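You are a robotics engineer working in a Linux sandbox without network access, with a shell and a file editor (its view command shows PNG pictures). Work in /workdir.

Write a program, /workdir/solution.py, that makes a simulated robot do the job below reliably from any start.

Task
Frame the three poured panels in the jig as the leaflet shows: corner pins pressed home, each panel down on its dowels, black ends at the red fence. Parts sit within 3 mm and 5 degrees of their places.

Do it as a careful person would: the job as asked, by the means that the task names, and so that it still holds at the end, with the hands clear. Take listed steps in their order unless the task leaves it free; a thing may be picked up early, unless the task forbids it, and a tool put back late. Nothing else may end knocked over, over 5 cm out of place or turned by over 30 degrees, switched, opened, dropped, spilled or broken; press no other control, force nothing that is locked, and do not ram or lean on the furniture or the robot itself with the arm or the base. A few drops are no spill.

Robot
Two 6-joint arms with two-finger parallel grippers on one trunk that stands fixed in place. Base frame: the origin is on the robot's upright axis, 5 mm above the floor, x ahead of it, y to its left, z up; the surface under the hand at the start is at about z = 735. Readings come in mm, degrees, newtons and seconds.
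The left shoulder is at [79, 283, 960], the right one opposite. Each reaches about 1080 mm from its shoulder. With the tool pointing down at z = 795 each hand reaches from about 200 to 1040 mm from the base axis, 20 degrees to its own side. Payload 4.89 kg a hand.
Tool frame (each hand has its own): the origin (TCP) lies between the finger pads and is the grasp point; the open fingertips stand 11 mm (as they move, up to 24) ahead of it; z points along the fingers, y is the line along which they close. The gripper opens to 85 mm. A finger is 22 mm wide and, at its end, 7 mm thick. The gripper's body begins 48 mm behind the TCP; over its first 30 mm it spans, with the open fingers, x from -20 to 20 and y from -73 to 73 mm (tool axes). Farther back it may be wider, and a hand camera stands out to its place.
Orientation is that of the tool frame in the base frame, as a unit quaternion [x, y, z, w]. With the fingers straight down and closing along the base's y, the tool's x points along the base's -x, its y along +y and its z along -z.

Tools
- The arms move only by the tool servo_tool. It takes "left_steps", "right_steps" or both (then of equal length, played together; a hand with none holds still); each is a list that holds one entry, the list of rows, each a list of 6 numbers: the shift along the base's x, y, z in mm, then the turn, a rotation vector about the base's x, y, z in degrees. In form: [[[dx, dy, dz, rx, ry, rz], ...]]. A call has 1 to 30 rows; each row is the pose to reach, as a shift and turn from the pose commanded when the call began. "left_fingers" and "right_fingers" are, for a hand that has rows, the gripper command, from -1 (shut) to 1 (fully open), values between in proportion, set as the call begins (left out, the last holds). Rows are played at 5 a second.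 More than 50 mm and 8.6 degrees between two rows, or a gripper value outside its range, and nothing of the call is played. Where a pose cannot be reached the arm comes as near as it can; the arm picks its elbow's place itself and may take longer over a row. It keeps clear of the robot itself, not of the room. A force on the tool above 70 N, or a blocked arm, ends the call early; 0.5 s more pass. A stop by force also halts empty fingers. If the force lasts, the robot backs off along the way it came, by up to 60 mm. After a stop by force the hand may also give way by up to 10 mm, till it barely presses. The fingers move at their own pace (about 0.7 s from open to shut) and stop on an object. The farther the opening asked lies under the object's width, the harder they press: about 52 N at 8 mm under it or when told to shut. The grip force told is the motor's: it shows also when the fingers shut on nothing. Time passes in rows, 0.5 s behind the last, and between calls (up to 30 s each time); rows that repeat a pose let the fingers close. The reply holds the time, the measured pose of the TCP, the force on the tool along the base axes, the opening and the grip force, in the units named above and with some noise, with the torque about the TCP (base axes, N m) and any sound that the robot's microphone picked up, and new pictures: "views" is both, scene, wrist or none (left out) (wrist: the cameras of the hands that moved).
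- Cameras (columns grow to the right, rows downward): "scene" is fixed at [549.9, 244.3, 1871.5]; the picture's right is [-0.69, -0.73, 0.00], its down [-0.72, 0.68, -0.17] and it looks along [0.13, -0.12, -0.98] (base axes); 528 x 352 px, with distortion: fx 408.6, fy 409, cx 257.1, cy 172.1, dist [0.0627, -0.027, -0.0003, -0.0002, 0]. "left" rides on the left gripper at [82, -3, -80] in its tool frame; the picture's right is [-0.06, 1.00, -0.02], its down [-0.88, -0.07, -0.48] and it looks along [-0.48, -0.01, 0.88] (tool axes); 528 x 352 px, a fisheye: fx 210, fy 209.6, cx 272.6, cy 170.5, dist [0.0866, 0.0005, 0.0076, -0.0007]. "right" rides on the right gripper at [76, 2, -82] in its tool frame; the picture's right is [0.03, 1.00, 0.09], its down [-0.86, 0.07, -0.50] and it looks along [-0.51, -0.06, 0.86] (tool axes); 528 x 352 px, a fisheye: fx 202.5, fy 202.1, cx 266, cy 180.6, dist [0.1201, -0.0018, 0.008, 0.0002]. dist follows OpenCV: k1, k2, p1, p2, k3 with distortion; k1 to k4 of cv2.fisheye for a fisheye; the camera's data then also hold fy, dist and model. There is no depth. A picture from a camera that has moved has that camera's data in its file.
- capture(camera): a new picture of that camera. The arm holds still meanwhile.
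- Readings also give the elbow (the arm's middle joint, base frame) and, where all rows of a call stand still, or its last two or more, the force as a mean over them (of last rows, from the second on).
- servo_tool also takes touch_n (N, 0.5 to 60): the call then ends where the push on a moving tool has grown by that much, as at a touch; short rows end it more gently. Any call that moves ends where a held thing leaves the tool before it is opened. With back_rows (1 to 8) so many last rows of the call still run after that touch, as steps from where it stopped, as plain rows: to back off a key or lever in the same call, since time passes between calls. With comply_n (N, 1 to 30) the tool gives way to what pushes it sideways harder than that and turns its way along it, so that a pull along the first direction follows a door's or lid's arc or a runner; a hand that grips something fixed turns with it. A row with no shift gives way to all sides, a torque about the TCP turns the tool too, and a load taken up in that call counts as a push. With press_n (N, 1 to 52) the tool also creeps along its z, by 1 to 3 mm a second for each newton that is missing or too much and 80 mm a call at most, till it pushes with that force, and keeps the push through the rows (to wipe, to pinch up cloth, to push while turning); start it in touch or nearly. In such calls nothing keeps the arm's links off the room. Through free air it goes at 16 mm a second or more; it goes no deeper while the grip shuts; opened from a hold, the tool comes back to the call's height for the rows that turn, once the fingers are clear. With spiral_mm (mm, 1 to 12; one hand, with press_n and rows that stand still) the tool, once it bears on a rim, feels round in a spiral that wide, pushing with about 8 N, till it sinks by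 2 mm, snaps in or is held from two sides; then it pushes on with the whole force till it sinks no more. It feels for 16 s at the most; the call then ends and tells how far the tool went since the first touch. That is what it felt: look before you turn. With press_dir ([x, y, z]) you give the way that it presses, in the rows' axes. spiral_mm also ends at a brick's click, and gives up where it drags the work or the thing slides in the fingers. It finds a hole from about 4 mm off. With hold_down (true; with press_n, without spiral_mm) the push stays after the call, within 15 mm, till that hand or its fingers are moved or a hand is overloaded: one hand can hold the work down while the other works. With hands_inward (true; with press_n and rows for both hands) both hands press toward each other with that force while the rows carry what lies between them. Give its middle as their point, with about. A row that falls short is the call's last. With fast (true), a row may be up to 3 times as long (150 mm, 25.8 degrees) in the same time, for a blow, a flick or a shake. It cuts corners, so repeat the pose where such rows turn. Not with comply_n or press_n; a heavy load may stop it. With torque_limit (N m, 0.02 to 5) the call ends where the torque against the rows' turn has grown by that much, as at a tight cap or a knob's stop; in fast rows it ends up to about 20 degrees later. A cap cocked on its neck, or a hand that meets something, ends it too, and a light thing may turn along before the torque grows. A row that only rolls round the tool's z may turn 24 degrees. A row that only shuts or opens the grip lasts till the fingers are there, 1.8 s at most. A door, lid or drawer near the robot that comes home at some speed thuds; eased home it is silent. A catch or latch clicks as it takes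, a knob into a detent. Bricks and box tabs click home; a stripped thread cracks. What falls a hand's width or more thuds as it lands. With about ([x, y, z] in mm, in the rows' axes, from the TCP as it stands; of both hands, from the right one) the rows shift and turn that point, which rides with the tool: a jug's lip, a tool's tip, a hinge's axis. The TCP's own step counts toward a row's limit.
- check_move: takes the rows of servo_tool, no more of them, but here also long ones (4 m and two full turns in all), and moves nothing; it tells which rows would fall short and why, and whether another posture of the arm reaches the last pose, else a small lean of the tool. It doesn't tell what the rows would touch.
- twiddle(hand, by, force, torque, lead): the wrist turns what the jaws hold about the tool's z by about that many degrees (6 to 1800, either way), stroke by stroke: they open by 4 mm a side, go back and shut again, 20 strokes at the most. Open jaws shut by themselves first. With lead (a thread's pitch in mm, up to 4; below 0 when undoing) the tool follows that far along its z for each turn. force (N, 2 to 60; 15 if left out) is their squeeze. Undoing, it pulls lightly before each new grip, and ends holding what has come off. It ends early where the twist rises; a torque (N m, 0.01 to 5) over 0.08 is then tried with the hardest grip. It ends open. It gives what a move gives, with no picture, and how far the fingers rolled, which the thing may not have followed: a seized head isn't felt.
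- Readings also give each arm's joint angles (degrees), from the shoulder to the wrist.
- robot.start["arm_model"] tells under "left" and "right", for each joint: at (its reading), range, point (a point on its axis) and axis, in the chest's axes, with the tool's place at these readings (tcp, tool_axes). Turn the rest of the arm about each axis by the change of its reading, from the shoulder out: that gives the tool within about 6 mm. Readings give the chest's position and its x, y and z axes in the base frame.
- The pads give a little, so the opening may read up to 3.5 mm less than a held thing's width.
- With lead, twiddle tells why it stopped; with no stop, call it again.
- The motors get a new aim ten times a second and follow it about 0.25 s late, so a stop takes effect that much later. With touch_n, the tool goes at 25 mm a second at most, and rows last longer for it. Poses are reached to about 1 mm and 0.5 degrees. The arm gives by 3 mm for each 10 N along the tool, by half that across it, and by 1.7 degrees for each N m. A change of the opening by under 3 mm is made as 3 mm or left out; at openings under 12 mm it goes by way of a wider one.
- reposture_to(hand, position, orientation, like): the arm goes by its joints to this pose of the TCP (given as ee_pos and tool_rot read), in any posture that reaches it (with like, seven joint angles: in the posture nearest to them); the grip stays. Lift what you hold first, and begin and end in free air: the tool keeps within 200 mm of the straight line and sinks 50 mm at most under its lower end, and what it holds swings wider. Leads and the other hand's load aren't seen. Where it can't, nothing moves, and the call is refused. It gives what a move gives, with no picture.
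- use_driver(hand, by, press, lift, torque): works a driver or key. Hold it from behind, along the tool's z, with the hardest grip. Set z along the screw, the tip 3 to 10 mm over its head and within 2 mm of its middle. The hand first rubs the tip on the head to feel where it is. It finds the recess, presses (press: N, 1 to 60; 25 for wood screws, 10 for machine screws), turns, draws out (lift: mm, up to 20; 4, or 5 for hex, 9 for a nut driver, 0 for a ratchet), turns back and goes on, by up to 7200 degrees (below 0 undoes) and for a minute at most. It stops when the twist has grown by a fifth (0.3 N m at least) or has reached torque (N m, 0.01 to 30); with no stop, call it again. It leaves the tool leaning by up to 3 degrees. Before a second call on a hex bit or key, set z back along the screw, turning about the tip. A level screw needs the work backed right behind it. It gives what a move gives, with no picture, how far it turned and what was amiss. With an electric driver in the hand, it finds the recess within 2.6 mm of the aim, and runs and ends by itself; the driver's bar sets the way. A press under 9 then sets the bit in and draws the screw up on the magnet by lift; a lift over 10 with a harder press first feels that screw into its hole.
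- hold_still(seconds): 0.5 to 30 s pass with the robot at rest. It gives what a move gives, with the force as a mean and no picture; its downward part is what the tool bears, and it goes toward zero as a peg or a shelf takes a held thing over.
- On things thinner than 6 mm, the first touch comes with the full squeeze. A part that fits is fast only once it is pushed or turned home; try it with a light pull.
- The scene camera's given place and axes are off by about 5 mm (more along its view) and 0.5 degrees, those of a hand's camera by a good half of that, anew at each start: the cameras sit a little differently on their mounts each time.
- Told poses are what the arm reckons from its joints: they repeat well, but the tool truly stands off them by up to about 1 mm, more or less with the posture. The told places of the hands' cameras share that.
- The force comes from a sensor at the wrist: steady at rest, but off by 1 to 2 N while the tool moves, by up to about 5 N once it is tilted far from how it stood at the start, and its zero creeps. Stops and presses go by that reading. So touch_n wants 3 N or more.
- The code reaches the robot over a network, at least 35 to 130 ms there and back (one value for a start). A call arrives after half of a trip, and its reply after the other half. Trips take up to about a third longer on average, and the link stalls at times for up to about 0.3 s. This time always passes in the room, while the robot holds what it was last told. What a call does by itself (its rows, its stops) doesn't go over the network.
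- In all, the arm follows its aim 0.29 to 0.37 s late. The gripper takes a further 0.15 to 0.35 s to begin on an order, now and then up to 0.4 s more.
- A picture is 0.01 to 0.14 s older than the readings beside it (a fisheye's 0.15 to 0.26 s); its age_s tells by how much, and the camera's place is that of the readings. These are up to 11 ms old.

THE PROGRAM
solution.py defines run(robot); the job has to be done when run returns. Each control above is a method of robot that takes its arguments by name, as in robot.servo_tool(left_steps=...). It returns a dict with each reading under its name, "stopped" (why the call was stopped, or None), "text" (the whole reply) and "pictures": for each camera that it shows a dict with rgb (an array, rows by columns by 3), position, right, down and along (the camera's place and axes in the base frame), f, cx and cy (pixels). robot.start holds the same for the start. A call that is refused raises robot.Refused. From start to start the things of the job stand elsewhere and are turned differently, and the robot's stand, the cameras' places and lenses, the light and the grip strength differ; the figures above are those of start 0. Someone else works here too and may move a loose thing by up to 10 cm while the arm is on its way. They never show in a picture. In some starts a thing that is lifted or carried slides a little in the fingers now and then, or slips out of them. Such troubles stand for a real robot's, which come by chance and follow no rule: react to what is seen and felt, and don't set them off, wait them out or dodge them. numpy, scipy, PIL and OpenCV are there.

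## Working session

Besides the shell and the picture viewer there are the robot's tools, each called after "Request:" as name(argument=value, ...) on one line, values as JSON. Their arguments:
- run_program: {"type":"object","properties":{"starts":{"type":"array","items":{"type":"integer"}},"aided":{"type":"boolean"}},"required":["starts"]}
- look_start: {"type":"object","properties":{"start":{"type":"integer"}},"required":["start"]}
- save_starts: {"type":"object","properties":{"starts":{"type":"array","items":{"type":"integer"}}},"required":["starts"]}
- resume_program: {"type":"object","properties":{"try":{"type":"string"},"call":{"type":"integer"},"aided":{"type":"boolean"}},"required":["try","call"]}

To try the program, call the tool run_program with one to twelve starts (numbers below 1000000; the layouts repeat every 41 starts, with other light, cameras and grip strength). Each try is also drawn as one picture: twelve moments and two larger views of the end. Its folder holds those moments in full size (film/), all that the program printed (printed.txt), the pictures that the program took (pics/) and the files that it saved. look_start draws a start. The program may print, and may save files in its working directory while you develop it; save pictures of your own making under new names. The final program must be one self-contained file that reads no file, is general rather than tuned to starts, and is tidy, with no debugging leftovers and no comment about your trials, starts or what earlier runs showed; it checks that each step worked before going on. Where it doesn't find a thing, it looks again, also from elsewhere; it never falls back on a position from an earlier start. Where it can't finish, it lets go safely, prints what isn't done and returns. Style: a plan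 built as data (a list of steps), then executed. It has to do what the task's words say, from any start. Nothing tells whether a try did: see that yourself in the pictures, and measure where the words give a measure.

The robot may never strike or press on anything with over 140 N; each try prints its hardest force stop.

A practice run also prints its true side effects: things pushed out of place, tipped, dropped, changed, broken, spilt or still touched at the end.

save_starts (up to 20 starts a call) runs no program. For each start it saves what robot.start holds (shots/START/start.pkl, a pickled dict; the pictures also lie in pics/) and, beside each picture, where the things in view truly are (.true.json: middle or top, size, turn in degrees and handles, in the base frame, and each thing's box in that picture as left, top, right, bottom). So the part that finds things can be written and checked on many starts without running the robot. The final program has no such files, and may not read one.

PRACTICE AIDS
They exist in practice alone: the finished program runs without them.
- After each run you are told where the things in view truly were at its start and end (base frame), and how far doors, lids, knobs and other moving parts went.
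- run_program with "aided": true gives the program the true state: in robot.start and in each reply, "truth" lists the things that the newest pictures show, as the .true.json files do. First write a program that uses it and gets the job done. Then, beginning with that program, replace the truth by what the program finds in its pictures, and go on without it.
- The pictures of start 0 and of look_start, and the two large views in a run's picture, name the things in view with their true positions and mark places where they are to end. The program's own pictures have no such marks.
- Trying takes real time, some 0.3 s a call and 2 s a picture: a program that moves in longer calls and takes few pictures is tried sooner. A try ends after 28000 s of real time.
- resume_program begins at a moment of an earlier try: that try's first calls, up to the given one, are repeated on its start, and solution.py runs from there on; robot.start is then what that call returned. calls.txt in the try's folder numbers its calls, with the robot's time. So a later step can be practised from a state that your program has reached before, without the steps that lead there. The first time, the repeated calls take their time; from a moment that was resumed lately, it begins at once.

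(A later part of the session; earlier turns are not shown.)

```bash
cd /workdir && cat src/a_geom.py src/b_view.py src/c_fit.py
```

```text
import copy
import itertools
from dataclasses import dataclass, field
from functools import cached_property

import cv2
import numpy as np
from scipy import ndimage
from scipy.spatial.transform import Rotation

UP = np.array([0.0, 0.0, 1.0])


# ---------------------------------------------------------------- poses (4 x 4, mm and degrees)

def unit(v):
    v = np.asarray(v, float)
    return v / np.maximum(np.linalg.norm(v, axis=-1, keepdims=True), 1e-9)


def wrap(angle):
    return (angle + 180.0) % 360.0 - 180.0


def heading(v):
    return np.degrees(np.arctan2(v[1], v[0]))


def level(angle):
    """The level unit vector with this heading."""
    return np.array([np.cos(np.radians(angle)), np.sin(np.radians(angle)), 0.0])


def angle_between(a, b):
    return np.degrees(np.arccos(np.clip(unit(a) @ unit(b), -1, 1)))


def turn(vector):
    return Rotation.from_rotvec(np.asarray(vector, float), degrees=True).as_matrix()


def turn_of(matrix):
    return Rotation.from_matrix(matrix[:3, :3]).as_rotvec(degrees=True)


def pose(place=(0, 0, 0), axes=np.eye(3)):
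    result = np.eye(4)
    result[:3, :3], result[:3, 3] = axes, place
    return result


def flat_pose(place, yaw):
    return pose(place, turn(UP * yaw))


def inverse(T):
    return pose(-T[:3, :3].T @ T[:3, 3], T[:3, :3].T)


def apply(T, points):
    return np.asarray(points, float) @ T[:3, :3].T + T[:3, 3]


def shifted(T, by):
    return pose(T[:3, 3] + by, T[:3, :3])


def swing(a, b):
    """The shortest turn that takes direction a to direction b, as a rotation vector."""
    return unit(np.cross(a, b)) * angle_between(a, b)


def tool_axes(yaw, pitch=0.0):
    """Fingers down, the camera's side toward yaw; a pitch points the fingers toward that side."""
    x = level(yaw)
    return np.column_stack([x, np.cross(-UP, x), -UP]) @ turn([0, pitch, 0])


# ---------------------------------------------------------------- pictures

def tip_length(opening):
    """How far the fingertips stand ahead of the TCP."""
    return float(np.interp(opening, [0, 12, 20, 40, 60, 72, 85], [23.7, 24.3, 24.1, 22.4, 18.7, 15.5, 10.8]))


def hand_outline(opening):
    """Boxes in the tool frame that cover what the gripper hides from its camera."""
    tip, half = tip_length(opening), opening / 2
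    boxes = [((-38, -40, -130), (38, 40, -72)), ((-21, -75, -80), (21, 75, -46))]
    for side in (-1, 1):
        boxes += [((-13, side * (half - 2.5), tip - 45), (13, side * (half + 11), tip + 2.5)),
                  ((-16, side * (half - 2.5), tip - 65), (16, side * (half + 34), tip - 36)),
                  ((-21, side * (half / 2 - 6), -60), (21, side * (half + 36), tip - 42))]
    return np.sort(np.array(boxes, float), axis=1)


def ray_hits(start, end, boxes):
    """Which of the lines from start to end pass through one of the boxes."""
    way = (end - start)[..., None, :]
    way = np.where(abs(way) < 1e-9, 1e-9, way)
    low, high = ((boxes[:, i] - start[..., None, :]) / way for i in (0, 1))
    enter, leave = np.minimum(low, high).max(-1), np.maximum(low, high).min(-1)
    return ((leave > np.maximum(enter, 0)) & (enter < 1)).any(-1)


def sample(image, pixels):
    """Interpolated values at an array of (column, row)."""
    pixels = np.asarray(pixels, np.float32)
    if not pixels.size:
        return np.zeros(pixels.shape[:-1] + image.shape[2:], np.float32)
    values = cv2.remap(image, pixels.reshape(len(pixels), -1, 2), None, cv2.INTER_LINEAR)
    return values.reshape(pixels.shape[:-1] + image.shape[2:])


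class View:
    """One picture, with its lens, the camera's pose and the gripper that stands in front of it."""

    def __init__(self, picture, tool=None, opening=85.0, mount_error=np.eye(4)):
        self.rgb = cv2.GaussianBlur(np.asarray(picture["rgb"], np.float32), (0, 0), 0.6)
        self.light = 255 * (self.rgb / 255) ** 1.8
        self.focal = np.array([picture["f"], picture.get("fy", picture["f"])])
        self.centre = np.array([picture["cx"], picture["cy"]])
        self.dist = np.asarray(picture.get("dist", np.zeros(5)), float)
        self.fisheye = picture.get("model") == "fisheye"
        axes = np.column_stack([picture["right"], picture["down"], picture["along"]])
        self.told = pose(picture["position"], Rotation.from_matrix(axes).as_matrix())
        self.pose = self.told @ mount_error
        self.tool, self.opening = tool, opening

    @property
    def eye(self):
        return self.pose[:3, 3]

    def radius(self, angle):
        """Distance from the picture's centre, in focal lengths, of a ray at this angle (radians)."""
        k = self.dist
        if self.fisheye:
            t = np.minimum(angle, 1.7)
            return t * np.polyval([k[3], k[2], k[1], k[0], 1], t * t)
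        t = np.tan(np.minimum(angle, 0.95))
        return t * np.polyval([k[4], k[1], k[0], 1], t * t)

    def project(self, points, camera=None):
        """Columns and rows of points of the room."""
        p = apply(inverse(self.pose if camera is None else camera), points)
        r = np.maximum(np.hypot(p[..., 0], p[..., 1]), 1e-9)
        return p[..., :2] * (self.radius(np.arctan2(r, p[..., 2])) / r)[..., None] * self.focal + self.centre

    def rays(self, pixels):
        """Directions in the room of the rays through these pixels."""
        xy = (np.asarray(pixels, float) - self.centre) / self.focal
        angles = np.linspace(0, 1.7 if self.fisheye else 0.95, 400)
        angle = np.interp(np.linalg.norm(xy, axis=-1, keepdims=True), self.radius(angles), angles)
        return np.concatenate([unit(xy) * np.sin(angle), np.cos(angle)], -1) @ self.pose[:3, :3].T

    @cached_property
    def clear(self):
        """1 where the picture shows the room, 0 at its rim and on the gripper."""
        rows, columns = self.rgb.shape[:2]
        pixels = np.stack(np.meshgrid(np.arange(0.5, columns, 2), np.arange(0.5, rows, 2)), -1)
        free = np.ones(pixels.shape[:2], bool)
        if self.fisheye:
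            free &= np.linalg.norm(pixels - self.centre, axis=-1) < 0.46 * columns
        if self.tool is not None:
            into_tool = inverse(self.tool)
            far = apply(into_tool, self.eye + 400 * self.rays(pixels))
            free &= ~ray_hits(far, apply(into_tool, self.eye), hand_outline(self.opening))
        free[:2] = free[-2:] = free[:, :2] = free[:, -2:] = False
        return cv2.resize(free.astype(np.float32), (columns, rows))

    def shows(self, points):
        return sample(self.clear, self.project(points)) > 0.9


# ---------------------------------------------------------------- the kit's shapes, fitted to edges

TOP, FOOT, RIM = range(3)


def mirrored(low, high, axes="x"):
    """A box and its mirror images."""
    signs = itertools.product(*[(1, -1) if axis in axes else (1,) for axis in "xyz"])
    return [(np.multiply(low, sign), np.multiply(high, sign)) for sign in signs]


class Shape:
    """A part made of boxes and drilled holes, with points along its level edges."""

    def __init__(self, boxes, holes=(), scale=1.0):
        self.boxes = np.sort(np.array(boxes, float), axis=1) * scale
        self.holes = np.array(holes, float).reshape(-1, 3) * scale
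        self.low, self.high = self.boxes[:, 0].min(0), self.boxes[:, 1].max(0)
        rows = [(*(hole + HOLE_RADIUS * scale * level(a)), *level(a), RIM, 0)
                for hole in self.holes for a in range(0, 360, 30)]
        for (low, high), axis, side in itertools.product(self.boxes, (0, 1), (-1, 1)):
            outward, along = np.eye(3)[axis] * side, np.eye(3)[1 - axis]
            for t in np.linspace(low @ along + 2.5, high @ along - 2.5, max(2, int((high - low) @ along / 4))):
                point = t * along + abs(outward) * (high if side > 0 else low)
                for kind, z, rise in ((TOP, high[2], low[2] - high[2]), (FOOT, low[2], high[2] - low[2])):
                    if self.distance(point + 0.3 * outward + (z + 0.3 * np.sign(rise)) * UP) > 0.1:
                        rows.append((*(point + (z - BEVEL * (kind == TOP)) * UP), *outward, kind, rise))
        rows = np.array(rows)
        self.points, self.outward, self.kind, self.rise = rows[:, :3], rows[:, 3:6], rows[:, 6], rows[:, 7]

    def distance(self, points):
        """Distance of points from the part; below zero inside it."""
        points = np.asarray(points)[..., None, :]
        beyond = np.maximum(self.boxes[:, 0] - points, points - self.boxes[:, 1])
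        return (np.linalg.norm(np.maximum(beyond, 0), axis=-1) + np.minimum(beyond.max(-1), 0)).min(-1)

    def covers(self, x, y):
        return np.any([(x > low[0]) & (x <= high[0]) & (y > low[1]) & (y <= high[1]) for low, high in self.boxes], 0)

    def outline(self, eye, pixel):
        """Edge points in sight of the eye, the ways outward and along, and how brightness changes outward.

        Light comes from above, so sides and holes are darker than tops and than the ground."""
        sight = eye - self.points
        facing = (sight * self.outward).sum(1)
        narrow = abs(self.rise) * facing / (sight ** 2).sum(1) < 4 * pixel
        keep = np.where(facing > 0, ~((self.kind == TOP) & narrow), self.kind != FOOT)
        keep &= ~ray_hits(self.points + 0.3 * self.outward + (0.3 + BEVEL) * UP, eye, self.boxes)
        rising = np.where(self.kind == TOP, -1.0 * (facing > 0), 1.0)
        return self.points[keep], self.outward[keep], np.cross(UP, self.outward[keep]), rising[keep]


# The kit at its nominal size; the actual size is measured on the jig. The jig's origin is the middle
# of its plate's top, with the red fence toward -y. A part's origin is the middle of its underside,
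# with x along it; a long bar's ledge lies toward +y, a panel's black end toward -x.
BEVEL, HOLE_RADIUS = 0.5, 2.9
KIT = {
    "jig": dict(boxes=[((-149, -116, -12.3), (149, 116, 0)), ((-60, -113.8, 0), (60, -102.8, 6)),
                       *mirrored((96, 102.8, 0), (146.7, 113.8, 6), "xy"),
                       *mirrored((136, 62.8, 0), (146.7, 102.8, 6), "xy"),
                       *mirrored((70.3, 38.5, 0), (100.3, 49.6, 5.8), "xy")]),
    "long bar": dict(boxes=[((-112.3, -26, 0), (112.3, -4.2, 18)), ((-111, -4.2, 0), (111, 26.3, 7)),
                            *mirrored((112.3, -26, 0), (135, -4.2, 9))],
                     holes=[(-124, -15, 8.5), (124, -15, 8.5)]),
    "short bar": dict(boxes=[((-79.5, -10.9, 0), (79.5, 10.9, 18)), *mirrored((79.5, -10.9, 9), (102, 10.9, 18))],
                      holes=[(-91, 0, 17.5), (91, 0, 17.5)]),
    "panel": dict(boxes=[((-70, -25, 0), (70, 25, 18))]),
    "board": dict(boxes=[((-130, -150, 0), (130, 150, 6)), ((-103, -133, 6), (103, -107, 25))],
                  holes=[(x, -120, 24.5) for x in (-90, -30, 30, 90)]),
}


class PinShape:
    """A corner pin: its origin is the middle of its head, and x runs toward its tip."""

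    def __init__(self, scale):
        self.half_head, self.radius, self.tip, self.shank = np.array([4.2, 6.5, 19.8, 2.7]) * scale
        self.low = np.array([-self.half_head, -self.radius, -self.radius])
        self.high = np.array([self.tip, self.radius, self.radius])
        self.boxes = np.array([[self.low, -self.low],
                               [(0, -self.shank, -self.shank), (self.tip, self.shank, self.shank)]])
        self.solids = np.array([[(x, *(high[1] * level(angle)[:2])) for x in (low[0], high[0])
                                 for angle in range(0, 360, 20)] for low, high in self.boxes])

    def distance(self, points):
        x, r = points[..., 0], np.hypot(points[..., 1], points[..., 2])
        return np.minimum(np.maximum(abs(x) - self.half_head, r - self.radius),
                          np.maximum(np.maximum(x - self.tip, -x), r - self.shank))

    def outline(self, eye, pixel):
        """As Shape.outline: the pin's silhouette against the lighter ground."""
        axis, sight = np.eye(3)[0], unit(eye)
        side = unit(np.cross(axis, sight))
        rows = [(x * axis + sign * r * side, sign * side, axis) for sign in (-1, 1)
                for r, stretch in ((self.radius, np.linspace(-0.7, 0.7, 6) * self.half_head),
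                                   (self.shank, np.linspace(0.4, 0.9, 10) * self.tip)) for x in stretch]
        for x, r, end in ((-self.half_head, self.radius, -1), (self.half_head, self.radius, 1),
                          (self.tip, self.shank - 0.5, 1)):
            for angle in np.arange(0, 2 * np.pi, 1 / r):
                radial = np.array([0, np.cos(angle), np.sin(angle)])
                if (radial @ sight) * end * (eye[0] - x) < 0 and abs(radial @ side) < 0.85:
                    rows.append((x * axis + r * radial, unit(radial + end * axis), np.cross(axis, radial)))
        points, outward, along = (np.array(column) for column in zip(*rows))
        beside = (points + 1.5 * outward)[:, None] + np.arange(-20, 20, 1.5)[:, None] * unit(eye - points)[:, None]
        keep = self.distance(beside).min(1) > 0.3
        return points[keep], outward[keep], along[keep], np.ones(keep.sum())


class Edges:
    """The edges of a posed shape that a picture can show, and the picture's contrast across them."""

    STEP = 0.25

    def __init__(self, view, camera, shape, T, reach, blockers):
        eye = camera[:3, 3]
        points, outward, along, rising = shape.outline(apply(np.linalg.inv(T), eye), 1 / view.focal[0])
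        keep = sample(view.clear, view.project(apply(T, points), camera)) > 0.9
        for other in blockers:
            into = inverse(other.pose)
            beside = apply(into @ T, points + 1.5 * outward + BEVEL * UP * np.where(rising > 0, 4, -1)[:, None])
            keep &= ~ray_hits(beside, apply(into, eye), other.shape.boxes)
        self.points, rising = points[keep], rising[keep, None]

        def seen(shift):
            return view.project(apply(T, self.points + shift), camera)

        self.at = seen(0.0)
        along = unit(seen(0.1 * along[keep]) - self.at)
        self.across = along[:, ::-1] * (1, -1)
        self.across *= np.sign(((seen(0.1 * outward[keep]) - self.at) * self.across).sum(1))[:, None]
        self.offsets = np.arange(-reach, reach + 0.01, self.STEP)
        across, along = self.across[:, None], along[:, None]
        line = self.at[:, None] + self.offsets[:, None] * across
        image = view.light[..., 2:].copy() if isinstance(shape, PinShape) else view.light   # brass is dark in blue
        outer, inner = (sum(sample(image, line + side * across + k * along) for k in (-1, 0, 1)) / 3
                        for side in (0.7, -0.7))
        step = outer - inner
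        contrast = np.where(rising == 0, np.sqrt((step ** 2).mean(-1)), rising * step.mean(-1))
        self.contrast = contrast / (2 * outer.mean((1, 2))[:, None] + 14)

    def peaks(self):
        """Where the contrast peaks, in pixels across each edge, and how far to trust that."""
        top = self.contrast.max(1, keepdims=True)
        best = self.offsets[self.contrast.argmax(1)]
        share = np.maximum(self.contrast - 0.8 * top, 0) * (abs(self.offsets - best[:, None]) < 1.5)
        offset = (share * self.offsets).sum(1) / (share.sum(1) + 1e-9)
        return offset, np.clip((top[:, 0] - 0.03) / 0.07, 0, 1) * (abs(best) < self.offsets[-1])


@dataclass
class Fit:
    x: np.ndarray           # the parameters found
    support: float          # share of the edges in sight that the pictures confirm
    count: int              # number of edge points in sight


def fit_edges(shape, views, placing, spread, search=0.0, blockers=()):
    """Fit parameters so that the shape's edges lie on those in the pictures.

    placing(x, view) gives the camera's and the shape's pose; spread is how far each parameter is
    expected to be off. The first three are scanned over search mm before all are refined."""
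    spread = np.asarray(spread, float)
    x = np.zeros(len(spread))

    def linearise(reach):
        edges, slopes = [], []
        for view in views:
            camera, T = placing(x, view)
            found = Edges(view, camera, shape, T, reach, blockers)
            moved = [placing(x + 0.01 * axis, view) for axis in np.eye(len(x))]
            slopes.append(np.stack([((view.project(apply(T, found.points), camera) - found.at)
                                     * found.across).sum(1) / 0.01 for camera, T in moved], 1))
            edges.append(found)
        return edges, np.concatenate(slopes)

    def peaks(edges):
        return (np.concatenate(column) for column in zip(*(found.peaks() for found in edges)))

    if np.any(search):
        reach = np.ceil(2.5 * np.max(search))
        edges, slope = linearise(reach)
        if len(slope):
            contrast = np.tanh(np.maximum(np.concatenate([found.contrast for found in edges]), 0) / 0.15)
            trials = np.array(list(itertools.product(np.linspace(-1, 1, 15), repeat=3))) * search
            trials[:, 2] = np.degrees(trials[:, 2] / shape.high[0])
            index = np.rint((trials @ slope[:, :3].T + reach) / Edges.STEP).astype(int)
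            gain = contrast[np.arange(len(slope)), index.clip(0, contrast.shape[1] - 1)].sum(1)
            x[:3] = trials[np.argmax(gain - 0.3 * ((trials / spread[:3]) ** 2).sum(1))]
    for reach in (4, 3, 2, 2):
        edges, slope = linearise(reach)
        offset, trust = peaks(edges)
        step = np.zeros(len(x))
        for _ in range(6):
            weight = trust / (1 + ((offset - slope @ step) / (reach / 4)) ** 2)
            step = np.linalg.solve(slope.T @ (weight[:, None] * slope) + np.diag(spread ** -2),
                                   slope.T @ (weight * offset) - x / spread ** 2)
        x = x + step
    confirmed = trust * (abs(offset - slope @ step) < 0.8)
    return Fit(x, confirmed.sum() / max(len(confirmed), 30), len(confirmed))


def nudged(T, x):
    """A pose moved in its own axes by x, y, yaw, z, roll and pitch."""
    return T @ pose((x[0], x[1], x[3]), turn((x[4], x[5], x[2])))


def fit_pose(shape, T, views, spread, search=0.0, blockers=()):
    fit = fit_edges(shape, views, lambda x, view: (view.pose, nudged(T, x)), spread, search, blockers)
    return nudged(T, fit.x), fit


def fit_jig_and_mount(shape, T, scale, views, search, blockers):
    """The jig's pose, the kit's size and the error of the camera's mount, from pictures of the jig."""
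    def unpack(x):
        return nudged(T, [*x[:4], 0, 0]), scale + x[4] / 100, pose(x[5:8], turn(x[8:]))

    def placing(x, view):
        jig, size, mount_error = unpack(x)
        return view.told @ mount_error, jig @ np.diag([size, size, size, 1])

    fit = fit_edges(shape, views, placing, [10, 10, 5, 10, 5, 3, 3, 3, 0.5, 0.5, 0.5], search, blockers)
    return (*unpack(fit.x), fit)
```

```bash
cd /workdir && cat src/d_find.py src/e_arm.py
```

```text
# ---------------------------------------------------------------- finding things by their colours

# Hue ranges in the plane of log(red / green) and log(blue / green), and the least strength of each.
HUES = {"green": (148, 242, 0.2), "teal": (140, 190, 0.25), "purple": (44, 100, 0.2),
        "pink": (-12, 40, 0.2), "red": (-32, 32, 0.38), "wood": (-100, -4, 0.1)}
PANEL_COLOURS = ("teal", "pink", "purple")


def ramp(value, low, high):
    return np.clip((value - low) / (high - low), 0, 1)


def median(tints):
    return np.median(tints.real) + 1j * np.median(tints.imag)


class Chart:
    """A picture redrawn as if seen square onto the x-y plane of a pose."""

    def __init__(self, view, T, half, step):
        self.pose, self.step, self.eye = T, step, view.eye
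        marks = np.arange(-(half // step), half // step + 1) * step
        self.points = apply(T, np.stack(np.meshgrid(marks, marks, [0.0]), -1)[:, :, 0])
        pixels = view.project(self.points)
        self.rgb, self.seen = sample(view.rgb, pixels), sample(view.clear, pixels) > 0.9
        red, green, blue = np.log(self.rgb + 6).transpose(2, 0, 1)
        self.tint = (red - green) + 1j * (blue - green)
        self.peak = np.percentile(view.rgb.max(-1), 97) + 1
        self.brightness = self.rgb.max(-1) / self.peak

    def colour(self, name):
        low, high, strength = HUES[name]
        inside = (high - low) / 2 - abs(wrap(np.angle(self.tint, deg=True) - (low + high) / 2))
        return self.seen * ramp(inside, -3, 3) * ramp(abs(self.tint), strength, 1.6 * strength)

    def white(self):
        return self.seen * ramp(abs(self.tint), 0.3, 0.15) * ramp(self.brightness, 0.45, 0.75)

    def brown(self):
        """Grows with how red and dark wood is: the bars stand out from the pale boards."""
        redness = ramp(np.angle(self.tint, deg=True), -85, -25)
        darkness = ramp(self.rgb[..., 1] / self.peak, 0.9, 0.3)
        warm = np.maximum(self.colour("wood"), self.seen * (self.tint.real > 0.1 + 4 * abs(self.tint.imag)))
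        return warm * (0.7 * redness + 0.3 * darkness)

    def painted(self):
        """What is neither wood nor mat."""
        mat, lightness = self.colour("green") > 0.5, np.log(self.brightness + 0.03)
        if not mat.any():
            return self.seen * (1 - self.colour("wood"))
        odd = np.hypot(abs(self.tint - median(self.tint[mat])) / 0.3, (lightness - np.median(lightness[mat])) / 0.7)
        return self.seen * ramp(odd, 0.7, 1.2) * (1 - self.colour("wood"))

    def small_spots(self, values):
        """How far the values rise above their surroundings, leaving out whatever is long or wide."""
        values, reach = cv2.GaussianBlur(np.float32(values), (0, 0), 0.7), int(30 / self.step)
        strokes = [cv2.ellipse(np.zeros((2 * reach + 1,) * 2, np.uint8), (reach, reach), (reach, 0), angle, 0, 360, 1)
                   for angle in range(0, 180, 10)]
        return self.seen * (values - np.max([cv2.morphologyEx(values, cv2.MORPH_OPEN, s) for s in strokes], 0))

    def brass(self):
        yellow = np.maximum(self.tint.real / 2 - self.tint.imag, 0.25)
        return ramp(self.small_spots(yellow), 0.03, 0.35)

    def glints(self):
        return ramp(self.small_spots(np.log(self.rgb[..., 0] + 40)), 0.12, 0.4) * self.colour("wood")

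    def silhouette(self, solids):
        """The part of a level chart that these convex solids cover."""
        mask = np.zeros(self.seen.shape, np.uint8)
        for corners in solids:
            sight = corners - self.eye
            marks = self.eye + sight * (self.pose[2, 3] - self.eye[2]) / sight[:, 2:] - self.points[0, 0]
            cv2.fillConvexPoly(mask, cv2.convexHull(np.int32(marks[:, :2] / self.step * 16)), 1, shift=4)
        return mask.astype(bool)

    def on_mat(self):
        green = ndimage.binary_opening((self.colour("green") > 0.9) & (self.tint.real < -0.3), iterations=3)
        hull = np.zeros(green.shape, np.uint8)
        if green.any():
            cv2.fillConvexPoly(hull, cv2.convexHull(cv2.findNonZero(np.uint8(green))), 1)
        return hull


def matches(chart, zones, yaws, apart, rate=lambda means: means.prod(0)):
    """Poses and scores of a pattern on the chart, the best first.

    The pattern's zones are each a map over the chart and a test of x and y; rate scores their means."""
    marks = np.arange(-(240 // chart.step), 240 // chart.step + 1) * chart.step
    grid = marks + 1j * marks[:, None]
    best, best_yaw = np.zeros((2, *chart.seen.shape))
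    for yaw in yaws:
        local, means = grid * np.exp(-1j * np.radians(yaw)), []
        for values, test in zones:
            zone = test(local.real, local.imag)
            used = abs(marks) <= abs(marks[zone.any(0) | zone.any(1)]).max()
            kernel = np.float32(zone[used][:, used] / zone.sum())
            means.append(cv2.filter2D(np.float32(values), -1, kernel, borderType=cv2.BORDER_CONSTANT))
        score = rate(np.array(means))
        best_yaw[score > best] = yaw
        best = np.maximum(best, score)
    while best.max() > 1e-4:
        at = np.unravel_index(best.argmax(), best.shape)
        yield pose(chart.points[at], chart.pose[:3, :3] @ turn(UP * best_yaw[at])), best[at]
        best[np.linalg.norm(chart.points - chart.points[at], axis=-1) < apart] = 0


def box(half_x, low_y, high_y, middle_x=0.0):
    return lambda x, y: (abs(x - middle_x) < half_x) & (y > low_y) & (y < high_y)


def round_jig(x, y):
    return box(175, -135, 140)(x, y) & ~box(148, -110, 115)(x, y)


def spot_jig(views, middle, half):
    """Likely poses of the jig: a white plate with a red fence along one side."""
    charts = [Chart(view, pose(middle), half, 5) for view in views]
    white = np.max([chart.white() for chart in charts], 0)
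    red = np.max([chart.colour("red") for chart in charts], 0)
    green = np.max([chart.colour("green") for chart in charts], 0)
    zones = [(white, box(135, -95, 105)), (white, box(135, -95, 105)), (red, box(60, -120, -97)),
             (1 - red, box(60, -145, -126)), (green, round_jig)]
    return matches(charts[0], zones, range(0, 360, 5), 100)


def spot_filled_jig(view, middle):
    """Likely poses of the jig when parts may cover its plate."""
    chart = Chart(view, pose(middle), 340, 4)
    green = chart.colour("green")
    zones = [(1 - green, box(140, -110, 110)), (chart.colour("red"), box(60, -120, -97)), (green, round_jig)]
    return matches(chart, zones, range(0, 360, 3), 20)


def spot_leaflet(views, jig):
    """Likely poses of the leaflet's foot: a long edge between the mat and white paper with print on it."""
    charts = [Chart(view, pose(jig[:3, 3] - 12 * UP), 650, 5) for view in views]
    off_jig = (abs(apply(inverse(jig), charts[0].points)[..., :2]) > (170, 135)).any(-1)
    white = np.max([chart.white() for chart in charts], 0) * off_jig
    green = np.max([chart.colour("green") for chart in charts], 0)
    ink = np.max([chart.colour("purple") for chart in charts], 0)
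    zones = [(green, box(200, -20, -2)), (1 - green, box(200, 2, 20)), (white, box(200, 2, 50)),
             (ndimage.maximum_filter(ink, 25), box(200, 30, 150))]
    return ((foot, score) for foot, score in matches(charts[0], zones, range(0, 360, 3), 120)
            if apply(inverse(foot), jig[:3, 3])[1] < -120)


def card_on(foot):
    """The plane of the leaflet, which leans back from its foot."""
    return foot @ pose(axes=turn([60, 0, 0]))


def read_leaflet(view, foot):
    """The panels' colours from left to right in the drawing from above, and where that drawing is."""
    chart = Chart(view, card_on(foot) @ pose((80, 130, 0)), 210, 3)
    paper = chart.seen & (chart.brightness >= np.percentile(chart.brightness, 80))
    chart.tint -= median(chart.tint[paper])
    dark = ramp(chart.brightness / np.median(chart.brightness[paper]), 0.75, 0.5) * (1 - chart.colour("green"))
    readings = []
    for order in itertools.permutations(PANEL_COLOURS):
        zones = [(chart.colour(name), box(9, -18, 26, x)) for name, x in zip(order, (-31, 0, 31))]
        zones += [(dark, box(58, 30, 44)), (dark, box(58, -44, -30))]
        T, score = next(matches(chart, zones, (-3, 0, 3), 50), (chart.pose, 0.0))
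        readings.append((score, order, T[:3, 3]))
    (second, _, _), (score, order, place) = sorted(readings, key=lambda reading: reading[0])[-2:]
    trace("leaflet", order, score, second)
    return (order, place) if score > max(0.04, 3 * second) else (None, None)


def searched(charts, half):
    """Where to search: the charts' middle, and in a wide search only on the mat."""
    near = (abs(charts[0].points - charts[0].pose[:3, 3]) <= half).all(-1)
    return near & np.any([chart.on_mat() for chart in charts], 0) if half > 150 else near


def spot_blocks(views, kind, shape, middle, half):
    """Likely poses of bars or panels lying at the height of middle: patches that stand out on all four sides."""
    rise = 0.75 * shape.high[2]
    charts = [Chart(view, pose(middle + rise * UP), half + shape.high[0], 2.5) for view in views]
    seen = np.sum([chart.seen for chart in charts], 0)
    values = np.sum([chart.painted() if kind == "panel" else chart.brown() for chart in charts], 0) / (seen + 1e-6)
    (length, width), body = shape.high[:2], shape.boxes[0, 1, 0]
    tests = [lambda x, y: shape.covers(x, y), box(body, width + 3, width + 11), box(body, -width - 11, -width - 3),
             box(5, -width, width, length + 8), box(5, -width, width, -length - 8)]
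    allowed = searched(charts, half)
    found = matches(charts[0], [(values, test) for test in tests], range(0, 360 if kind == "long bar" else 180, 3),
                    width + 12, lambda means: allowed * np.maximum(means[0] - means[1:], 0).prod(0) ** 0.25)
    return ((shifted(T, -rise * UP), score) for T, score in found)


def spot_board(views, shape, middle):
    """Likely poses of the board with the pins' rack, either way round."""
    charts = [Chart(view, pose(middle + 6 * UP), 350, 4) for view in views]
    green = np.max([chart.colour("green") for chart in charts], 0)
    wood = np.max([chart.colour("wood") for chart in charts], 0)
    zones = [(wood, lambda x, y: shape.covers(x, y) & ~shape.covers(1.15 * x, 1.15 * y)),
             (green, lambda x, y: shape.covers(0.88 * x, 0.88 * y) & ~shape.covers(x, y)), (1 - green, shape.covers)]
    return (T @ flat_pose(-6 * UP, yaw) for T, _ in matches(charts[0], zones, range(0, 180, 3), 8) for yaw in (0, 180))


def measure_block(kind, shape, T, views, search, blockers=()):
    """The pose of a bar or panel near T, which may lie askew, and how well the pictures bear it out."""
    fits = []
    for roll in (0, 17, -17) if kind == "short bar" else (0, 8, -8):
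        fits.append(fit_pose(shape, nudged(T, [0, 0, 0, 0, roll, 0]), views, [12, 8, 4, 5, 6, 2], search, blockers))
        if not 0.3 < fits[0][1].support < 0.75:
            break
    T, fit = max(fits, key=lambda found: found[1].support)
    mark = max(paint(shape, T, views).values()) / 0.12 if kind == "panel" else holes_seen(shape, T, views)
    return T, fit.support * (0.4 + 0.6 * min(mark, 1))


def holes_seen(shape, T, views):
    """How plainly (0 to 1) a thing shows its drilled holes."""
    rings = apply(T, shape.holes[:, None] + np.array([0 * UP, *(7 * level(angle) for angle in range(0, 360, 45))]))
    shades = np.concatenate([sample(view.rgb, view.project(rings))[view.shows(rings).all(1)] for view in views])
    if not len(shades):
        return 0.5
    return ramp(shades[:, 0, 0] / (np.median(shades[:, 1:, 0], 1) + 1), 0.92, 0.75).mean()


def faces(shape, T, views):
    """Charts of a panel's top, and x along the panel for each of their points (NaN off the panel)."""
    charts = [Chart(view, T @ pose(shape.high[2] * UP), shape.high[0] - 4, 2) for view in views]
    x, y, _ = apply(inverse(T), charts[0].points).transpose(2, 0, 1)
    return charts, np.where(abs(y) < shape.high[1] - 5, x, np.nan)


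def paint(shape, T, views):
    """The share of a panel's top that each colour takes."""
    charts, x = faces(shape, T, views)
    return {name: max(chart.colour(name)[np.isfinite(x)].mean() for chart in charts) for name in PANEL_COLOURS}


def end_shades(shape, T, views):
    """How light and vivid a panel's two ends look, each in the picture that shows it with the least glare."""
    charts, x = faces(shape, T, views)
    shades = [np.where(chart.seen, chart.brightness + 2 * np.ptp(chart.rgb, axis=-1) / chart.peak, 3)
              for chart in charts]
    return np.array([min(np.percentile(shade[end * x > 0.72 * shape.high[0]], 30) for shade in shades)
                     for end in (-1, 1)])


def spot_pins(views, middle, half):
    """Likely places of pins at about the height of middle."""
    charts = [Chart(view, pose(middle), half + 50, 2) for view in views]
    brass = np.array([cv2.GaussianBlur(chart.brass(), (0, 0), 1.2) for chart in charts])
    values = (brass.max(0) + brass.mean(0)) / 2
    zones = [(values, lambda x, y: np.hypot(x, y) < 8), (values, lambda x, y: abs(np.hypot(x, y) - 35) < 15)]
    return matches(charts[0], zones, [0], 19, lambda means: searched(charts, half) * (means[0] - 1.5 * means[1]))


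def measure_pin(shape, place, views):
    """The pose of the pin whose outline best covers the brass near this place, and how well it does."""
    charts = [Chart(view, pose(place), 50, 0.8) for view in views]
    maps = [np.maximum(chart.brass(), chart.glints()) for chart in charts]

    def placed(x):
        return pose(x[:3], turn(UP * x[3]) @ turn([0, x[4], 0]))

    def outlines(x):
        solids = shape.solids[:1] if x[4] == 90 else shape.solids       # a standing pin may hide its shank
        return [chart.silhouette(apply(placed(x), solids)) for chart in charts]

    def gain(x):
        return sum((values[inside] - 0.45).sum() for values, inside in zip(maps, outlines(x)))

    def climb(x, steps):
        best, ways = gain(x), np.diag([1, 1, 1.5, 5, 4])[:3 if abs(x[4]) == 90 else 5]
        for step, way, sign in itertools.product(steps, ways, (-1, 1)):
            trial = x + step * way * sign
            if (trial[4] == x[4] or abs(trial[4]) < 22) and (value := gain(trial)) > best:
                x, best = trial, value
        return x

    guesses = [np.r_[place - 4 * level(yaw), yaw, 0] for yaw in range(0, 360, 40)]
    guesses += [np.r_[place + rise * UP, 0, pitch] for rise, pitch in ((0, 90), (18, 90), (0, -90))]
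    rough = sorted((climb(guess, (3, 3, 2)) for guess in guesses), key=gain)
    x = max((climb(guess, (2, 1, 1, 1, 0.5, 0.5)) for guess in rough[-3:]), key=gain)
    quality = [values[inside].mean() - values[ndimage.binary_dilation(inside, iterations=8) & ~inside].mean()
               for values, inside in zip(maps, outlines(x)) if inside.any()]
    return placed(x), np.sum(quality) / len(views)


# ---------------------------------------------------------------- the arms

class Setback(Exception):
    """Something did not go as meant."""


UPPER_ARM, FOREARM, SIDE_OFFSET, WRIST, HAND = 425.0, 392.0, 134.0, 100.0, 242.0
GIVE = 0.47             # mm for each newton of a press
JOINT_RANGES = np.array([(-120, 120), (-70, 105), (16, 158), (20, 235), (22, 158), (-169, 169)])


def hand_balls(opening):
    """Balls (x, y, z, radius in the tool frame) that cover the fingers, the gripper, its camera and the wrist."""
    tip, half = tip_length(opening), opening / 2
    balls = [(0, 0, -68, 22), (0, 0, -112, 40), (0, 0, -170, 48), (0, 0, -242, 65), (80, 0, -84, 25)]
    for side in (-1, 1):
        balls += [(x, side * (half + 3.5), tip - z, 3.5) for x in (-8, -3, 3, 8) for z in (3.5, 9, 16, 24, 32)]
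        balls += [(0, side * (half + 18), tip - 54, 16), (0, side * 52, -66, 22)]
    return np.array(balls, float)


class Arm:
    """One arm: its readings, what it can reach, and moves to poses given in the base frame."""

    def __init__(self, robot, side):
        self.robot, self.side, self.sign = robot, side, 1 if side == "left" else -1
        self.base = np.add(robot.start["chest position"], robot.start["arm_model"][side]["point"][0])
        self.mount_error = np.eye(4)
        self.ready = pose((420, self.sign * 420, 1100), tool_axes(-self.sign * 160))
        self.parked = [pose((250, self.sign * 690, 1100), tool_axes(-self.sign * 120)),
                       pose((40, self.sign * 775, 1040), tool_axes(-self.sign * 90))]
        self.snaps = 0
        self.read(robot.start)
        self.aim = self.tool

    def read(self, reply):
        axes = Rotation.from_quat(reply[f"{self.side}_tool_rot"]).as_matrix()
        self.tool, self.opening = pose(reply[f"{self.side}_ee_pos"], axes), reply[f"{self.side}_grip_width"]
        self.push = reply[f"{self.side}_force"][2]
        self.snaps += "snap" in str(reply.get("heard"))

    def view(self, reply=None):
        reply = reply or self.robot.capture(camera=self.side)
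        return View(reply["pictures"][self.side], self.tool, self.opening, self.mount_error)

    def posture(self, T):
        """The joint angles for a tool pose, and the place of the forearm's end."""
        x, z = T[:3, 0], T[:3, 2]
        wrist = T[:3, 3] - HAND * z - self.base
        swivel = heading(wrist) + self.sign * np.degrees(np.arcsin(min(SIDE_OFFSET / np.hypot(*wrist[:2]), 1)))
        ahead, aside = level(swivel), level(swivel + 90)
        link = unit(np.cross(z, aside))
        end = wrist - WRIST * link
        span = (end @ ahead) ** 2 + end[2] ** 2
        elbow = np.arccos(np.clip((span - UPPER_ARM ** 2 - FOREARM ** 2) / (2 * UPPER_ARM * FOREARM), -1, 1))
        shoulder = (np.arctan2(end @ ahead, end[2])
                    - np.arctan2(FOREARM * np.sin(elbow), UPPER_ARM + FOREARM * np.cos(elbow)))
        angles = np.degrees([shoulder, elbow, shoulder + elbow + np.arctan2(link[2], link @ ahead),
                             np.pi / 2 + self.sign * np.arcsin(z @ aside),
                             self.sign * np.arctan2(x @ np.cross(z, link), -x @ link)])
        return np.array([-self.sign * swivel, *angles]), self.base + end

    def reaches(self, T):
        angles, _ = self.posture(T)
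        wrist = T[:3, 3] - HAND * T[:3, 2]
        return ((angles > JOINT_RANGES[:, 0]).all() and (angles < JOINT_RANGES[:, 1]).all()
                and np.hypot(*(wrist - self.base)[:2]) > 265 and wrist[0] > 150 and np.hypot(*wrist[:2]) > 260)

    def line(self, start, goal, step=45.0, bulge=(0, 0, 0)):
        """Poses from start to goal, rolling the way round that the wrist's range allows."""
        leans = [swing(-UP, T[:3, 2]) for T in (start, goal)]
        yaws = [heading(turn(-lean) @ T[:3, 0]) for lean, T in zip(leans, (start, goal))]
        change = self.posture(goal)[0] - self.posture(start)[0]
        roll = self.sign * (change[5] - change[0])
        roll += wrap(yaws[1] - yaws[0] - roll)
        way, tilt, bulge = goal[:3, 3] - start[:3, 3], leans[1] - leans[0], np.asarray(bulge, float)
        count = int(np.ceil(max((np.linalg.norm(way) + np.pi * np.linalg.norm(bulge)) / step,
                                (abs(roll) + np.linalg.norm(tilt)) / 8, 1)))
        return [pose(start[:3, 3] + t * way + np.sin(np.pi * t) * bulge,
                     turn(leans[0] + t * tilt) @ tool_axes(yaws[0] + t * roll))
                for t in np.arange(1, count + 1) / count]

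    def steps(self, poses):
        rows = [np.r_[T[:3, 3] - self.aim[:3, 3], turn_of(T @ inverse(self.aim))].tolist() for T in poses]
        return {f"{self.side}_steps": [rows]}

    def meets_robot(self, poses):
        """Whether the other arm or the trunk is in the way of these poses."""
        some = [poses[i] for i in np.linspace(0, len(poses) - 1, 15).round().astype(int)]
        return "would meet" in self.robot.check_move(**self.steps(some))["text"]

    def play(self, poses, opening=None, **options):
        """Play the poses as rows; returns why the arm stopped early, if it did."""
        if opening is not None:
            options[f"{self.side}_fingers"] = float(np.clip(opening / 42.5 - 1, -1, 1))
        for first in range(0, len(poses), 30):
            batch = poses[first:first + 30]
            reply = self.robot.servo_tool(**self.steps(batch), **options)
            self.read(reply)
            self.aim = batch[-1]
            if reply["stopped"] or np.linalg.norm(self.tool[:3, 3] - self.aim[:3, 3]) > 9:
                self.aim = self.tool
                return reply["stopped"] or "the arm fell short"
        return None

    def follow(self, poses, opening=None):
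        """Move through free air, and let the pose reached correct the idea of what was commanded."""
        stopped = self.play(poses, opening)
        if stopped:
            raise Setback(stopped)
        error = inverse(self.aim) @ self.tool
        share = 0.35 if np.linalg.norm(error[:3, 3]) < 1.3 else 1.0
        self.aim = self.aim @ pose(share * error[:3, 3], turn(share * turn_of(error)))

    def move(self, goal, step=45.0, opening=None):
        self.follow(self.line(self.aim, goal, step), opening)

    def shift(self, by, step=20.0):
        self.move(shifted(self.aim, by), step)

    def fingers(self, opening):
        self.play([self.aim], opening)

    def feel(self, goal, step=2.0, force=3.5):
        """Move straight toward the goal until something is touched; tells whether it was."""
        start, way = self.aim, unit(goal[:3, 3] - self.aim[:3, 3])
        stopped = self.play(self.line(start, goal, step), touch_n=force)
        if stopped and "as was asked" not in stopped:
            raise Setback(stopped)
        if stopped:
            self.aim = shifted(start, way * (way @ (self.tool[:3, 3] - start[:3, 3])))
        return bool(stopped)

    def press(self, force, rows=6, **options):
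        """Press straight down. The arm gives, so what is commanded then lies deeper than the tool."""
        stopped = self.play([self.aim] * rows, press_n=force, press_dir=[0, 0, -1], **options)
        self.aim = shifted(self.tool, -UP * GIVE * max(self.push, 0))
        trace("press", force, options, self.tool[:3, 3], self.push, f"snaps {self.snaps}", (stopped or "")[30:90])

    def ease(self, by=0.0):
        """Take the push off, and rise by so much."""
        self.move(shifted(self.tool, UP * by), 10)
```

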